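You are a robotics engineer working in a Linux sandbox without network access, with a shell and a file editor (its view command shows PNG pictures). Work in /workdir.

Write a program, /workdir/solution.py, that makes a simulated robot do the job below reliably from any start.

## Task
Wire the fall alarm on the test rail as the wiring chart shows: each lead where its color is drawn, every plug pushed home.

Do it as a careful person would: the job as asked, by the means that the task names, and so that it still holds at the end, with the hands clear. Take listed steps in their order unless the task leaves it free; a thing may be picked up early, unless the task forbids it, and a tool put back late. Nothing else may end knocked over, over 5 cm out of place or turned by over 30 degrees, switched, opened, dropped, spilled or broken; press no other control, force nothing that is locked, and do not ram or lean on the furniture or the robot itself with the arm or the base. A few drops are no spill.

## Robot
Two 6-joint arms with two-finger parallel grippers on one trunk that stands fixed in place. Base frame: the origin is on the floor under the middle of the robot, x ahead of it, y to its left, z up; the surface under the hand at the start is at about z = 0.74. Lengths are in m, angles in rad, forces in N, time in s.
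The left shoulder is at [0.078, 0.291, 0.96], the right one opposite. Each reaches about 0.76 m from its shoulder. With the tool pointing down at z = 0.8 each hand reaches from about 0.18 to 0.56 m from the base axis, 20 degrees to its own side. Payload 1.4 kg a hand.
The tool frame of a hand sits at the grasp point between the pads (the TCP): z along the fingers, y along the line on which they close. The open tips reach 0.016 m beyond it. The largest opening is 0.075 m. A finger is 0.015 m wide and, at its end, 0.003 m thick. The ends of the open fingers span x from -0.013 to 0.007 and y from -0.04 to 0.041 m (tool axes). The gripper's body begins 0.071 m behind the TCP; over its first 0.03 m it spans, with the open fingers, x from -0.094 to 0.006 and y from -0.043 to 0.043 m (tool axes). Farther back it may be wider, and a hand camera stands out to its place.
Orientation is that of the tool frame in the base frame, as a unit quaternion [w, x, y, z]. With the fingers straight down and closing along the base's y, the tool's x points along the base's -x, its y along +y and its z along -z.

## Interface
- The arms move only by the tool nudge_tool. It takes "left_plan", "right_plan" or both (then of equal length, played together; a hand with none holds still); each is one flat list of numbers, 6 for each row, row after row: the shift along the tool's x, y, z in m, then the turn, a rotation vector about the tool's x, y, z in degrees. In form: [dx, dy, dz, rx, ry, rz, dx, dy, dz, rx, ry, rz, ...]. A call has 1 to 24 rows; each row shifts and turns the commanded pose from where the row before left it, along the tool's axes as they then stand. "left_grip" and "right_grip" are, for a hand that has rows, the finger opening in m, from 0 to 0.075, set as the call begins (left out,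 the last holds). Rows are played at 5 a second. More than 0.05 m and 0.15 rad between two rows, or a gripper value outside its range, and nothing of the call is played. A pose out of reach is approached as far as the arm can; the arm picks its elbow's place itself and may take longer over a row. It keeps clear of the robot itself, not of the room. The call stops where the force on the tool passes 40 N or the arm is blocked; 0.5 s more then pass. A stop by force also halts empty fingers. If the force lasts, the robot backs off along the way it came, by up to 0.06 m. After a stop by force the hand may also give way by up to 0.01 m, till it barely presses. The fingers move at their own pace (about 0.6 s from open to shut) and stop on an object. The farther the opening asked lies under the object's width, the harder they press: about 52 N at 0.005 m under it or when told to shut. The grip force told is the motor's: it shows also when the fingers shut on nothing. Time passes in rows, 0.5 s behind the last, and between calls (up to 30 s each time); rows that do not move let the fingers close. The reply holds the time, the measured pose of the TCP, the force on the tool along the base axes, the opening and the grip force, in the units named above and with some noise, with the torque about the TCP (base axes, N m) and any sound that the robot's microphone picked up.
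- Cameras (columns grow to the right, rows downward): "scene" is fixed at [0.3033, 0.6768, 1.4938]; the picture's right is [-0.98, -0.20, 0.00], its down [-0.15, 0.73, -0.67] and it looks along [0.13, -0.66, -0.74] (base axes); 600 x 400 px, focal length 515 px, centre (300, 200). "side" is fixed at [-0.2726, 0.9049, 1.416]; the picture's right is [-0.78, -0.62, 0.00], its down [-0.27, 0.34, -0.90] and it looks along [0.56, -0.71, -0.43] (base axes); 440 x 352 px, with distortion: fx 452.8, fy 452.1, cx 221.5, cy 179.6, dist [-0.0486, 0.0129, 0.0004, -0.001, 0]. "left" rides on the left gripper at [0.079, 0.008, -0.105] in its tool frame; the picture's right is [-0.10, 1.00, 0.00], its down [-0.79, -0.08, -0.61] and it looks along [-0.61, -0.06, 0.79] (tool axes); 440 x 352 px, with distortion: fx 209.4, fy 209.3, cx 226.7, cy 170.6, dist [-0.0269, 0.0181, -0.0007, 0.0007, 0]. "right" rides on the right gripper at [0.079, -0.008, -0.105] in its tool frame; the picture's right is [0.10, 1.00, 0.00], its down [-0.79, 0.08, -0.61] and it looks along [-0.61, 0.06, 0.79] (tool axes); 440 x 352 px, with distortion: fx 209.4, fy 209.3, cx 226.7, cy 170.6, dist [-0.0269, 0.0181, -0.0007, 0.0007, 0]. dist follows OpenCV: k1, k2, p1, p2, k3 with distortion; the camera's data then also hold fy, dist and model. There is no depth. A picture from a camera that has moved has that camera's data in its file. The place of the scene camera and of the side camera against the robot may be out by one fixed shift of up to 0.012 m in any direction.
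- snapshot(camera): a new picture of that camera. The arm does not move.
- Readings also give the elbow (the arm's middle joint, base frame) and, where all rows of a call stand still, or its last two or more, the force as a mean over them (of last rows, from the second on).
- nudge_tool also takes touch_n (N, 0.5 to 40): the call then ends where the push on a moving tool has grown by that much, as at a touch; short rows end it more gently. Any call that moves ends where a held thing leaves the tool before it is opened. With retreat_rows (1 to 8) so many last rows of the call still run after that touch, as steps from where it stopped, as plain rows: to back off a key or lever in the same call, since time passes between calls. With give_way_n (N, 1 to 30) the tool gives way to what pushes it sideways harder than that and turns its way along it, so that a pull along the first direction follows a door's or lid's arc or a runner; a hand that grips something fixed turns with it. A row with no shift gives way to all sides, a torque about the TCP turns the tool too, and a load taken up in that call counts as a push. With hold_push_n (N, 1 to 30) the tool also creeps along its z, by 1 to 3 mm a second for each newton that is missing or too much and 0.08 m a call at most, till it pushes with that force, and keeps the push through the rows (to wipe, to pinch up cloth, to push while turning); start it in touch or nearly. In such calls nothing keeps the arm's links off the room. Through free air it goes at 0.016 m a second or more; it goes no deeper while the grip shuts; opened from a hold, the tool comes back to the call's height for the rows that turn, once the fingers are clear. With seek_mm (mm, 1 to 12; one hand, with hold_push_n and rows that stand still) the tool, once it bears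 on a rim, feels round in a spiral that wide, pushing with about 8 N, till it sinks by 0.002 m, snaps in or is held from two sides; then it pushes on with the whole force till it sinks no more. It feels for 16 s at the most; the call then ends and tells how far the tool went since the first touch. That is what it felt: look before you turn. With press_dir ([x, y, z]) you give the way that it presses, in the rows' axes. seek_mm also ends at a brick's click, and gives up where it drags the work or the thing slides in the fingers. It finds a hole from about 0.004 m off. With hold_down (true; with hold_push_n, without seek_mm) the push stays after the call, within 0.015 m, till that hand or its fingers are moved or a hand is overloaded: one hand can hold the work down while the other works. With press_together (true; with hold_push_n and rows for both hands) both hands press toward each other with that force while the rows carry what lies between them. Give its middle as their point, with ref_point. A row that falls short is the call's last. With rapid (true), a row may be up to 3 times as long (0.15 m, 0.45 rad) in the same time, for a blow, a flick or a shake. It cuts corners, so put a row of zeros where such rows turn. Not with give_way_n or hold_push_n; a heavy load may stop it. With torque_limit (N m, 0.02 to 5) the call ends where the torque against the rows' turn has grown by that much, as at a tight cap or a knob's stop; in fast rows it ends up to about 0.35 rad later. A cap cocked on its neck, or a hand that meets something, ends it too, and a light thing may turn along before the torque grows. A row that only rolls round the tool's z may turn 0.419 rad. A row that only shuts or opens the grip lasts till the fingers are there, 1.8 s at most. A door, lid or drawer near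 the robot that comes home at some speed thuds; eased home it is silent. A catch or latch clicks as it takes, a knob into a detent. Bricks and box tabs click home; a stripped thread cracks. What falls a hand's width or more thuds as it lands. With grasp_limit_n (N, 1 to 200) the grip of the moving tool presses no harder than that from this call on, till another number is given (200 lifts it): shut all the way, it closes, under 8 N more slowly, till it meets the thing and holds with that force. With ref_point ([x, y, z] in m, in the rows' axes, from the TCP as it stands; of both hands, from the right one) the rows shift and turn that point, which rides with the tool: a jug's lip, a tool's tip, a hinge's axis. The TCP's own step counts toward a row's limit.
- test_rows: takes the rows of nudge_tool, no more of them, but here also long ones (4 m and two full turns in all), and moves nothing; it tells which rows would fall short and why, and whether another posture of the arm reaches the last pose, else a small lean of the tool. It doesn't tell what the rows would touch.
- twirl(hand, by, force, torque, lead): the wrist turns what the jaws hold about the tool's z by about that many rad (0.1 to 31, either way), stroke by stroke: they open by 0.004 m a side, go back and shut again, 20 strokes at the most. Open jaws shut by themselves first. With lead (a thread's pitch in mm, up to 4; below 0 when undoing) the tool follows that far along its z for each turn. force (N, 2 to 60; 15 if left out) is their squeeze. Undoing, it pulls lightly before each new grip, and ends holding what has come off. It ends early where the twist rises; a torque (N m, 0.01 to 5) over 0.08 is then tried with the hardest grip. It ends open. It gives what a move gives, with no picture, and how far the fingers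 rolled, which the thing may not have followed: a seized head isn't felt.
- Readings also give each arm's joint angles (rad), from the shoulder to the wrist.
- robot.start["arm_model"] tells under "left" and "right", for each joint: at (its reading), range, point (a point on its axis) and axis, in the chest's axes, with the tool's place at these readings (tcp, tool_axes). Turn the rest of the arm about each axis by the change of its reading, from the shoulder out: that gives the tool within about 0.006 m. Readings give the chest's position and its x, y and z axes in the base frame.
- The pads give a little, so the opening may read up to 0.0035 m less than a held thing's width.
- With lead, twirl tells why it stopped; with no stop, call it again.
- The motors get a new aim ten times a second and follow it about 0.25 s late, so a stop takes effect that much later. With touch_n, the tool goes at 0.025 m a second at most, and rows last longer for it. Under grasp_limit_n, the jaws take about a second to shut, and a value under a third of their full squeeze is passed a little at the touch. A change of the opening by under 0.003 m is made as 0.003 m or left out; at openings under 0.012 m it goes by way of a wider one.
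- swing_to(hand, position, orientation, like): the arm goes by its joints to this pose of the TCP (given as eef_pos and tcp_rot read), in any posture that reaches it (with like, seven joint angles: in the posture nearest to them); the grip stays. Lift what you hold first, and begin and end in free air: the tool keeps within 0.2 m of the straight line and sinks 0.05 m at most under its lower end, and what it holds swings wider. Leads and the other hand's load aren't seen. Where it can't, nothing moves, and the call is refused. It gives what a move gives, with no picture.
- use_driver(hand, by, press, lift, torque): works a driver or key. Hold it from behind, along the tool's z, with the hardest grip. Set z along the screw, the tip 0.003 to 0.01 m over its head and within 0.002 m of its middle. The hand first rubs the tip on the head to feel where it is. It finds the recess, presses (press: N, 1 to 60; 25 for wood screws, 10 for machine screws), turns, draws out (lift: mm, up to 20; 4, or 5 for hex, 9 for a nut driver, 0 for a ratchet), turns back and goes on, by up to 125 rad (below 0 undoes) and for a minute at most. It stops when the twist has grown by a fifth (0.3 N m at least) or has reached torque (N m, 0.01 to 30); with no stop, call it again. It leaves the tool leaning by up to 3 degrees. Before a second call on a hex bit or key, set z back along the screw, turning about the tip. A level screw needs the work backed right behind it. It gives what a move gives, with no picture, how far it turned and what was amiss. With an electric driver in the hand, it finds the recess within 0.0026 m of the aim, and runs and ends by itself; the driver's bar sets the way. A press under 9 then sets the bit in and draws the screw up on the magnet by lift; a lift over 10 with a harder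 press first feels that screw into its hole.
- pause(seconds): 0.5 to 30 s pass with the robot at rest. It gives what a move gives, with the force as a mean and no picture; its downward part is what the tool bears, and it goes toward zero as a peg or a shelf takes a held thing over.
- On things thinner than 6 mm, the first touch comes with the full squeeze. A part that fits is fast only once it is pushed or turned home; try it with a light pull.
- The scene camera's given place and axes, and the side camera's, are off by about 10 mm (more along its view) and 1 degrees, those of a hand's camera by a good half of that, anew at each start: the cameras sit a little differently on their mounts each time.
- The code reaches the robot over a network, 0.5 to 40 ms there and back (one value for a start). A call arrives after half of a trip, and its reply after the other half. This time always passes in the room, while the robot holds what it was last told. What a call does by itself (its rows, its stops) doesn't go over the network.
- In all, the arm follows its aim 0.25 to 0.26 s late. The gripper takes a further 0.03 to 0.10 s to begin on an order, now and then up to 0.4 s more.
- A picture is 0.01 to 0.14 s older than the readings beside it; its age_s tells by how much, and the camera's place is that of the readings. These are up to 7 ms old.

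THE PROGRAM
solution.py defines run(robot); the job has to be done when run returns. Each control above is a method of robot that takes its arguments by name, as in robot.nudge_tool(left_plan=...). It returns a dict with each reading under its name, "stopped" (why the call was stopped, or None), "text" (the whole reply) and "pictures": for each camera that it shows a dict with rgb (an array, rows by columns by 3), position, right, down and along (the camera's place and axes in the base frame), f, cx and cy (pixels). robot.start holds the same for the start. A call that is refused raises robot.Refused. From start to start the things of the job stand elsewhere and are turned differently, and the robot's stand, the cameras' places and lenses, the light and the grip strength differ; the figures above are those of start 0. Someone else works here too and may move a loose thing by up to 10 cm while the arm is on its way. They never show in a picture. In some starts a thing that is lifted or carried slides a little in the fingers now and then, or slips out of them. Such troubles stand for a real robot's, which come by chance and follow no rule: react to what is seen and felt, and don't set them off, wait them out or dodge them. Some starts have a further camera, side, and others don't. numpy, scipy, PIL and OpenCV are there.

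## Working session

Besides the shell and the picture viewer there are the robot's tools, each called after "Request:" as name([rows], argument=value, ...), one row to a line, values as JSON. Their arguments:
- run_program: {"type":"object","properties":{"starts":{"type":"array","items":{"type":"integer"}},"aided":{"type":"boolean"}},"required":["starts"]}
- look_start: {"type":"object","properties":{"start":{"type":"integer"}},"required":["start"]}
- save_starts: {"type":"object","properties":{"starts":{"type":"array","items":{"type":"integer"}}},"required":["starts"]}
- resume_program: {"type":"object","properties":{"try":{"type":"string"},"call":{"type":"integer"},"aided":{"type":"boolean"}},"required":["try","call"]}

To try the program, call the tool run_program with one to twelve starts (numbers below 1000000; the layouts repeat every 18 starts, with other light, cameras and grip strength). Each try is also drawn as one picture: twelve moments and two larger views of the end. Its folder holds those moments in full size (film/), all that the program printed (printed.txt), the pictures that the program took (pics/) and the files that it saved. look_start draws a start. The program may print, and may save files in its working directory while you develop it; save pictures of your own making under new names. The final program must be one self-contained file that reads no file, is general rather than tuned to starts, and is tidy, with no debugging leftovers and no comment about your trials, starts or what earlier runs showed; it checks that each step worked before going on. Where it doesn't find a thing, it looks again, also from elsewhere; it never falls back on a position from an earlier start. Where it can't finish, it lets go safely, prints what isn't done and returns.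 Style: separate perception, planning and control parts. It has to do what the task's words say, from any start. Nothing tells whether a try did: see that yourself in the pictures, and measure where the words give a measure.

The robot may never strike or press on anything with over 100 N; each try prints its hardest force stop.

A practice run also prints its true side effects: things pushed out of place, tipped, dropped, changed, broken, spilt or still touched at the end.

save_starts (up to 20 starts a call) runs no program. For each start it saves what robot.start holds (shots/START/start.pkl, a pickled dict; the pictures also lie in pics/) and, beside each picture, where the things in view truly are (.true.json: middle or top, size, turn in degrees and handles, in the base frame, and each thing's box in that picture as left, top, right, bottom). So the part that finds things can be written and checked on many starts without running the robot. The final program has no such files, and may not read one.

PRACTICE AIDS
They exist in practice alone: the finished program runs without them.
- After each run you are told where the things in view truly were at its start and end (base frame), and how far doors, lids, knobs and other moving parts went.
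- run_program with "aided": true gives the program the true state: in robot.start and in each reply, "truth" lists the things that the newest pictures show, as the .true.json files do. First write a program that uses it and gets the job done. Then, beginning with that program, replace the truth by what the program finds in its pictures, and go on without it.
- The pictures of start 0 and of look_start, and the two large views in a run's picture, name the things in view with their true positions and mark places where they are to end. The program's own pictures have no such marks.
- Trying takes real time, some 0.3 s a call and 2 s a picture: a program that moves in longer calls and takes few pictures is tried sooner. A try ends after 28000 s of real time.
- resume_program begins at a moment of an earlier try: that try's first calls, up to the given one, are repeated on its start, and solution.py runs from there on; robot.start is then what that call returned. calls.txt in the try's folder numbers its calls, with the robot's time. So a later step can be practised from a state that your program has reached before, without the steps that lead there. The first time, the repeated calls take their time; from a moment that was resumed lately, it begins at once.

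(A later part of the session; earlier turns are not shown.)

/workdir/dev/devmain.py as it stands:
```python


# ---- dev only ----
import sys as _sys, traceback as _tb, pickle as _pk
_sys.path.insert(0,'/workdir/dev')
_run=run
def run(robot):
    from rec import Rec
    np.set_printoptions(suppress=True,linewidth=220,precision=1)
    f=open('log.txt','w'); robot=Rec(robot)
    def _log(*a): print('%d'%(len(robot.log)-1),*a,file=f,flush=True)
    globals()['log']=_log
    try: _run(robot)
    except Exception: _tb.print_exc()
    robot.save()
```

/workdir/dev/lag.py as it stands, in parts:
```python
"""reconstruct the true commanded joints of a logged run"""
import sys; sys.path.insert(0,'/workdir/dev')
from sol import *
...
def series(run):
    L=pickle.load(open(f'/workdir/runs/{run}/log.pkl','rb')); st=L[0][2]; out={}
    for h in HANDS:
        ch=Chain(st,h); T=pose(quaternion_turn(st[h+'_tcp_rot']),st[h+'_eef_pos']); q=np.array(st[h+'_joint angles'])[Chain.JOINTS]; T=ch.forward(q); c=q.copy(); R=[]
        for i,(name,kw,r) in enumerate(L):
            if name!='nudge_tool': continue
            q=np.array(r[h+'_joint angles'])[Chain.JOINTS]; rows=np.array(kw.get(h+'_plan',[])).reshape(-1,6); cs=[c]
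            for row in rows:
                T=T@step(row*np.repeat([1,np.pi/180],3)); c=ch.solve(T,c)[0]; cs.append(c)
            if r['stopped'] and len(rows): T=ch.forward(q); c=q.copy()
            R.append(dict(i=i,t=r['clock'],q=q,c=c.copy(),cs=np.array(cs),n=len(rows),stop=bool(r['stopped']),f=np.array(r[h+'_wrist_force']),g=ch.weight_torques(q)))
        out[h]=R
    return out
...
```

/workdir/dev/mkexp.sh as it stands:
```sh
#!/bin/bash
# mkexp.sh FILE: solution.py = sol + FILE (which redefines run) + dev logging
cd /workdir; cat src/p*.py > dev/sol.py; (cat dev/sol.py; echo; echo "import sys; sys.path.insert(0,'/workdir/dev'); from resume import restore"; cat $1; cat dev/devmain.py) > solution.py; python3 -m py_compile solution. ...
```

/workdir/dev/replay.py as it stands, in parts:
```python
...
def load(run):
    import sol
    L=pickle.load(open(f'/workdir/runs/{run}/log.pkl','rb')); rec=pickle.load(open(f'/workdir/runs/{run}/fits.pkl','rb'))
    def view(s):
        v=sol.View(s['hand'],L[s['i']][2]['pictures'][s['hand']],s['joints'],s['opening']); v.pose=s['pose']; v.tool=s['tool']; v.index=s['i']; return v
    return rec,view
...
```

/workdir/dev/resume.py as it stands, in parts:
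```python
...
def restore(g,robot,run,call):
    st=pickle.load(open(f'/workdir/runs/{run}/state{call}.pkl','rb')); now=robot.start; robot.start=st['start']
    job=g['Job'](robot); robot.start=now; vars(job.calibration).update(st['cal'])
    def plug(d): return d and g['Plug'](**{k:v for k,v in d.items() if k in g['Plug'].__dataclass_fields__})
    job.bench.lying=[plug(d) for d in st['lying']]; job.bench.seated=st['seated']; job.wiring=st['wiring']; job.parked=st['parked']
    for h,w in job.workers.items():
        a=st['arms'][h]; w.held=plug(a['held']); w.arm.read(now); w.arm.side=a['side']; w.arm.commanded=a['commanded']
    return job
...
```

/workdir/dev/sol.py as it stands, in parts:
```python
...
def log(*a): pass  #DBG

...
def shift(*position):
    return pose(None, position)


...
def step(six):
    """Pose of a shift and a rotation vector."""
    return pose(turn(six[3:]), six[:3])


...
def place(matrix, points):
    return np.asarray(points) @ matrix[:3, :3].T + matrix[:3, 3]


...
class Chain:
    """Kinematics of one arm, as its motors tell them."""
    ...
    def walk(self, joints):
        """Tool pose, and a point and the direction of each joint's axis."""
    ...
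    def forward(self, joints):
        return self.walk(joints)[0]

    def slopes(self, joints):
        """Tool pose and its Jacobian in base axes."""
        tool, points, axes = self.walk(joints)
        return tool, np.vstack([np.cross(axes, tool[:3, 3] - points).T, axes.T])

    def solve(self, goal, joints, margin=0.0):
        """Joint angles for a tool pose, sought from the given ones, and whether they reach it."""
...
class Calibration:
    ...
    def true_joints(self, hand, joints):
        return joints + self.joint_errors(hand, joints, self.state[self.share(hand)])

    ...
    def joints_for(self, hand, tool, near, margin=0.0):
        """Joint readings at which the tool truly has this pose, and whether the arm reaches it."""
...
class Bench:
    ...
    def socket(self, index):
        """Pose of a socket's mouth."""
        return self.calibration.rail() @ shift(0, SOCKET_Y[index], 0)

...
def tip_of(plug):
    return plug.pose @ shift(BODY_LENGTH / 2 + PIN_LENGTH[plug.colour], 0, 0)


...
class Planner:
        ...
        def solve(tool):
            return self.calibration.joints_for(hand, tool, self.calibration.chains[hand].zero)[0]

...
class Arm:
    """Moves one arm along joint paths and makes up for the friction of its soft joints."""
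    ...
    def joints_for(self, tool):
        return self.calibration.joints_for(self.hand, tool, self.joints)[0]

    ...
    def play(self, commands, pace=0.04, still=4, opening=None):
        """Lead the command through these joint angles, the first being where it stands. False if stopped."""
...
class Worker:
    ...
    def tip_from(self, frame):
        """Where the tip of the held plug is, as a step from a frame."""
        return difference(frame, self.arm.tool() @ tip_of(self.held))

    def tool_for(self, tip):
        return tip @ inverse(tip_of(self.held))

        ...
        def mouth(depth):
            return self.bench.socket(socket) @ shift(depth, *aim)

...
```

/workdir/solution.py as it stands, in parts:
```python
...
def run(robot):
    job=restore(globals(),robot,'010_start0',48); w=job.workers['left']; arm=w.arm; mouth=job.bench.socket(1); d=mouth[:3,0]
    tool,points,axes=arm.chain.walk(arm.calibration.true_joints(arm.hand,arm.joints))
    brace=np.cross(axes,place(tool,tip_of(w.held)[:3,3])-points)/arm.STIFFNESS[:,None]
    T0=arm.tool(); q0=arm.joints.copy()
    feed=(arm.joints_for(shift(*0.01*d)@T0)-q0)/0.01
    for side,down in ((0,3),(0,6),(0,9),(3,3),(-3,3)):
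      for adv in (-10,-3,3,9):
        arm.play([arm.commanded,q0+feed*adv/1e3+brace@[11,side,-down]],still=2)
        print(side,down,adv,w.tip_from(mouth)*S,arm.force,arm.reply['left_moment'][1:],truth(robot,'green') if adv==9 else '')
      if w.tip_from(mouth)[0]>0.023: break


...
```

```bash
cd /workdir; cat > /tmp/g.py <<'E'
import sys; sys.path.insert(0,'/workdir/dev')
from lag import *
st=pickle.load(open('runs/010_start0/state48.pkl','rb')); ch=Chain(st['start'],'left')
for run in ('011_start0','012_start0'):
    L=pickle.load(open(f'runs/{run}/log.pkl','rb')); c=st['arms']['left']['commanded'].copy(); T=ch.forward(c); qp=None
    for name,kw,r in L[1:]:
        if name!='nudge_tool': continue
        for row in np.array(kw['left_plan']).reshape(-1,6): T=T@step(row*np.repeat([1,np.pi/180],3)); c=ch.solve(T,c)[0]
        q=np.array(r['left_joint angles'])[Chain.JOINTS]; J=ch.slopes(q)[1]
        tau=-J.T@np.r_[r['left_mean force'],r['left_moment']]
        print('K*lag',((c-q)*Arm.STIFFNESS)[:4],'reported',tau[:4],'dq',np.degrees(q-qp)[1:4] if qp is not None else ''); qp=q
E
python3 /tmp/g.py
```

```text
K*lag [ 0.08 -5.15 -1.7  -2.11] reported [ 0.07 -2.43 -2.32 -1.08] dq 
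K*lag [  0.17 -10.64  -2.98  -4.24] reported [ 0.02 -3.16 -3.12 -1.47] dq [0. 0. 0.]
K*lag [  0.4  -16.7   -3.63  -6.36] reported [ 0.12 -3.79 -4.3  -2.08] dq [ 0.   -0.06  0.  ]
K*lag [  0.36 -23.44  -3.23  -8.45] reported [ 0.26 -4.19 -5.07 -2.59] dq [-0.11 -0.23 -0.23]
K*lag [  0.33 -23.59  -3.64  -8.51] reported [ 0.17 -4.07 -5.46 -2.82] dq [ 0.23 -0.69  1.2 ]
K*lag [  0.3  -23.56  -3.89  -8.57] reported [ 0.12 -3.57 -5.83 -3.05] dq [ 0.11 -0.8   1.2 ]
K*lag [  0.27 -23.58  -3.82  -8.71] reported [ 0.12 -2.69 -5.9  -3.2 ] dq [ 0.17 -1.03  1.6 ]
K*lag [  0.24 -23.67  -4.24  -8.75] reported [ 0.13 -2.32 -6.39 -3.36] dq [ 0.23 -0.69  1.09]
K*lag [  0.21 -23.82  -4.27  -8.89] reported [ 0.1  -1.87 -6.58 -3.6 ] dq [ 0.29 -0.97  1.6 ]
K*lag [  0.34 -24.11  -4.14  -9.03] reported [-0.   -1.59 -6.75 -3.81] dq [ 0.4  -1.09  1.6 ]
K*lag [ 0.02 -2.59 -1.24 -1.79] reported [ 0.01 -1.14 -2.05 -1.12] dq 
K*lag [-0.02 -1.21 -3.79 -1.67] reported [ 0.13 -2.03 -3.58 -1.9 ] dq [ 0.11 -0.11  0.11]
K*lag [-0.05 -0.14 -4.99 -1.75] reported [-0.06 -1.88 -4.44 -2.38] dq [ 0.17 -0.8   1.2 ]
K*lag [-0.08  0.78 -5.79 -1.91] reported [ 0.3  -1.2  -5.04 -2.69] dq [ 0.29 -1.09  1.6 ]
K*lag [ 0.02 -1.74 -0.22 -1.18] reported [ 0.06 -0.01 -1.05 -0.65] dq [-0.17  2.01 -3.61]
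K*lag [-0.02 -0.2  -2.77 -1.06] reported [ 0.05 -1.08 -2.6  -1.4 ] dq [ 0.   -0.11  0.11]
K*lag [-0.05  0.71 -3.65 -1.19] reported [ 0.24 -1.08 -3.48 -1.89] dq [ 0.29 -1.03  1.49]
K*lag [ 0.08  1.47 -4.29 -1.33] reported [ 0.32 -0.41 -3.84 -2.06] dq [ 0.4  -1.2   1.49]
K*lag [ 0.02 -0.89  0.56 -0.5 ] reported [-0.01  0.74 -0.03 -0.04] dq [-0.29  2.52 -4.18]
K*lag [-0.02  0.65 -1.99 -0.38] reported [ 0.13  0.08 -1.23 -0.67] dq [ 0.   -0.11  0.11]
K*lag [-0.05  1.72 -2.63 -0.6 ] reported [ 0.   -0.09 -2.13 -1.21] dq [ 0.17 -1.2   2.01]
K*lag [ 0.08  2.48 -2.87 -0.81] reported [ 0.21  0.72 -2.37 -1.31] dq [ 0.4  -1.49  1.89]
```

```bash
cd /workdir
cat > /tmp/e1.py <<'E'
def truth(robot,colour):
    t=robot.snapshot(camera='scene')['truth']
    return [(np.round(np.array(x['centre'])*1e3).astype(int).tolist(),x['yaw'],x['tilt']) for x in t if x['name']==colour+' plug' and x['centre'][2]>0.77]
def stroke(w,mouth,feed,F,down,ahead=0.003):
    arm=w.arm; d=mouth[:3,0]; now=w.tip_from(mouth)
    def at(depth): return arm.joints_for(w.tool_for(mouth@shift(depth,now[1],0)))
    tool,points,axes=arm.chain.walk(arm.calibration.true_joints(arm.hand,arm.joints))
    tip=place(tool,tip_of(w.held)[:3,3]); B=np.cross(axes,tip-points)/arm.STIFFNESS[:,None]
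    line=tip-points[3]; line/=-line[2]
    brace=B@(d*F+line*down)
    ch=at(now[0]+0.01)-at(now[0]); slack=arm.SLACK*np.where(abs(ch)>arm.FINE,np.sign(ch),0)
    cmds=[at(now[0]-0.003)-slack+brace]*2+[at(now[0]+a)+slack+brace for a in np.linspace(-0.003,feed+ahead,9)]+[at(now[0]+feed/2)]
    arm.play([arm.commanded]+cmds,still=2)
def run(robot):
    job=restore(globals(),robot,'010_start0',48); w=job.workers['left']; arm=w.arm; mouth=job.bench.socket(1)
    for F,down in ((8,4),(8,4),(8,10),(8,16),(8,4),(14,4),(14,10),(14,16),(20,4),(20,10)):
        stroke(w,mouth,0.008,F,down)
        print(F,down,w.tip_from(mouth)*S,arm.force,truth(robot,'green'),arm.snapped,bool(arm.reply['stopped']))
E
dev/mkexp.sh /tmp/e1.py
```

```text
(no output)
```

Request:
resume_program(try="010_start0", call=48, aided=true)

```text
start 0: the program ran to its end; ended at 135 s after 20 calls; force stops 0; side effects: cs green lead a is still touched; picture: runs/013_start0/film.png
truly, at the start (base frame, m): blue lead middle [0.247, 0.218, 0.743]; blue plug middle [0.348, 0.132, 0.747], turned -141.0 degrees; blue plug middle [0.309, 0.1, 0.747], turned -141.0 degrees; green lead middle [0.463, 0.295, 0.743]; green plug middle [0.497, 0.166, 0.747], turned -176.0 degrees; green plug middle [0.447, 0.163, 0.747], turned -176.0 degrees; yellow lead middle [0.303, -0.139, 0.743]; yellow plug middle [0.302, -0.006, 0.747], turned -10.0 degrees; yellow plug middle [0.351, -0.015, 0.747], turned -10.0 degrees; red lead middle [0.474, 0.102, 0.743]; red plug middle [0.492, -0.015, 0.747], turned 159.0 degrees; red plug middle [0.446, 0.003, 0.747], turned 159.0 degrees; black lead middle [0.483, -0.235, 0.743]; black plug middle [0.461, -0.113, 0.747], turned -1.0 degrees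; black plug middle [0.511, -0.115, 0.747], turned -1.0 degrees
truly, at the end (base frame, m): blue lead middle [0.247, 0.218, 0.743]; blue plug middle [0.348, 0.132, 0.747], turned -141.0 degrees; blue plug middle [0.309, 0.1, 0.747], turned -141.0 degrees; green lead middle [0.452, 0.347, 0.751]; green plug middle [0.53, 0.295, 0.78], turned -90.0 degrees; green plug middle [0.445, 0.208, 0.747], turned -178.0 degrees; yellow lead middle [0.303, -0.139, 0.743]; yellow plug middle [0.302, -0.006, 0.747], turned -10.0 degrees; yellow plug middle [0.351, -0.015, 0.747], turned -10.0 degrees; red lead middle [0.474, 0.103, 0.743]; red plug middle [0.492, -0.015, 0.747], turned 159.0 degrees; red plug middle [0.446, 0.003, 0.747], turned 159.0 degrees; black lead middle [0.483, -0.235, 0.743]; black plug middle [0.461, -0.113, 0.747], turned -1.0 degrees; black plug middle [0.511, -0.115, 0.747], turned -1.0 degrees; wiring chart middle [0.774, 0.082, 0.873], turned -92.0 degrees
8 4 [17.5  1.3 -0.8  0.8  0.8  0.2] [-3.2 -0.1  4.2] [([513, 295, 781], -90.0, 87)] False False
8 4 [22.4  0.7 -1.1  0.5  0.4  0.1] [-3.3 -0.2  4.1] [([518, 295, 781], -90.0, 88)] False False
8 10 [24.2  1.7 -2.7  0.5  1.2  0.2] [-2.4  0.3  4.1] [([519, 295, 780], -90.0, 90)] False False
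8 16 [24.2  1.9 -4.   0.5  1.7  0.1] [-2.4 -0.3  4.3] [([520, 295, 780], -90.0, 91)] False False
8 4 [24.3  1.9 -3.3  0.3  1.4  0.1] [-3.  -0.1  3.9] [([520, 295, 780], -90.0, 90)] False False
14 4 [24.7  1.7 -3.3  0.3  1.4  0.1] [-3.  -0.2  4.2] [([520, 295, 780], -90.0, 90)] False False
14 10 [27.2  0.5 -3.4  0.4  1.1  0. ] [-1.1 -0.2  2.6] [([522, 295, 780], -90.0, 91)] False False
14 16 [28.   0.4 -3.4  0.4  1.1 -0. ] [-0.6 -0.3  2.5] [([523, 295, 780], -90.0, 91)] False False
20 4 [32.8  0.2 -2.7  0.3  0.3 -0. ] [ 0.1 -0.   1. ] [([528, 295, 780], -90.0, 91)] False False
20 10 [34.9  0.  -2.7  0.3  0.7 -0. ] [-1.4  0.1  2.7] [([530, 295, 780], -90.0, 90)] True False
```

```bash
cd /workdir; ls; cat dev/build.sh; wc -l src/*.py; cat /tmp/e1.py
```

```text
__pycache__
dev
pics
runs
shots
solution.py
src
start0
v
#!/bin/bash
# build.sh [dev|final]: dev -> solution.py with logging; final -> solution.py without
cd /workdir; cat src/p*.py > dev/sol.py
if [ "$1" = dev ]; then cat dev/sol.py dev/devmain.py > solution.py; fi
if [ "$1" = final ]; then grep -v '#DBG$' dev/sol.py | sed 's/except Failure as failure:  #KEEP/except Failure:/' > solution.py; fi
python3 -m pyflakes dev/sol.py 2>/dev/null; python3 -m py_compile dev/sol.py
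  263 src/p1_geometry.py
  489 src/p2_perception.py
  165 src/p3_chart.py
  208 src/p5_planning.py
  128 src/p6_control.py
  351 src/p7_job.py
 1604 total
def truth(robot,colour):
    t=robot.snapshot(camera='scene')['truth']
    return [(np.round(np.array(x['centre'])*1e3).astype(int).tolist(),x['yaw'],x['tilt']) for x in t if x['name']==colour+' plug' and x['centre'][2]>0.77]
def stroke(w,mouth,feed,F,down,ahead=0.003):
    arm=w.arm; d=mouth[:3,0]; now=w.tip_from(mouth)
    def at(depth): return arm.joints_for(w.tool_for(mouth@shift(depth,now[1],0)))
    tool,points,axes=arm.chain.walk(arm.calibration.true_joints(arm.hand,arm.joints))
    tip=place(tool,tip_of(w.held)[:3,3]); B=np.cross(axes,tip-points)/arm.STIFFNESS[:,None]
    line=tip-points[3]; line/=-line[2]
    brace=B@(d*F+line*down)
    ch=at(now[0]+0.01)-at(now[0]); slack=arm.SLACK*np.where(abs(ch)>arm.FINE,np.sign(ch),0)
    cmds=[at(now[0]-0.003)-slack+brace]*2+[at(now[0]+a)+slack+brace for a in np.linspace(-0.003,feed+ahead,9)]+[at(now[0]+feed/2)]
    arm.play([arm.commanded]+cmds,still=2)
def run(robot):
    job=restore(globals(),robot,'010_start0',48); w=job.workers['left']; arm=w.arm; mouth=job.bench.socket(1)
    for F,down in ((8,4),(8,4),(8,10),(8,16),(8,4),(14,4),(14,10),(14,16),(20,4),(20,10)):
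        stroke(w,mouth,0.008,F,down)
        print(F,down,w.tip_from(mouth)*S,arm.force,truth(robot,'green'),arm.snapped,bool(arm.reply['stopped']))
```

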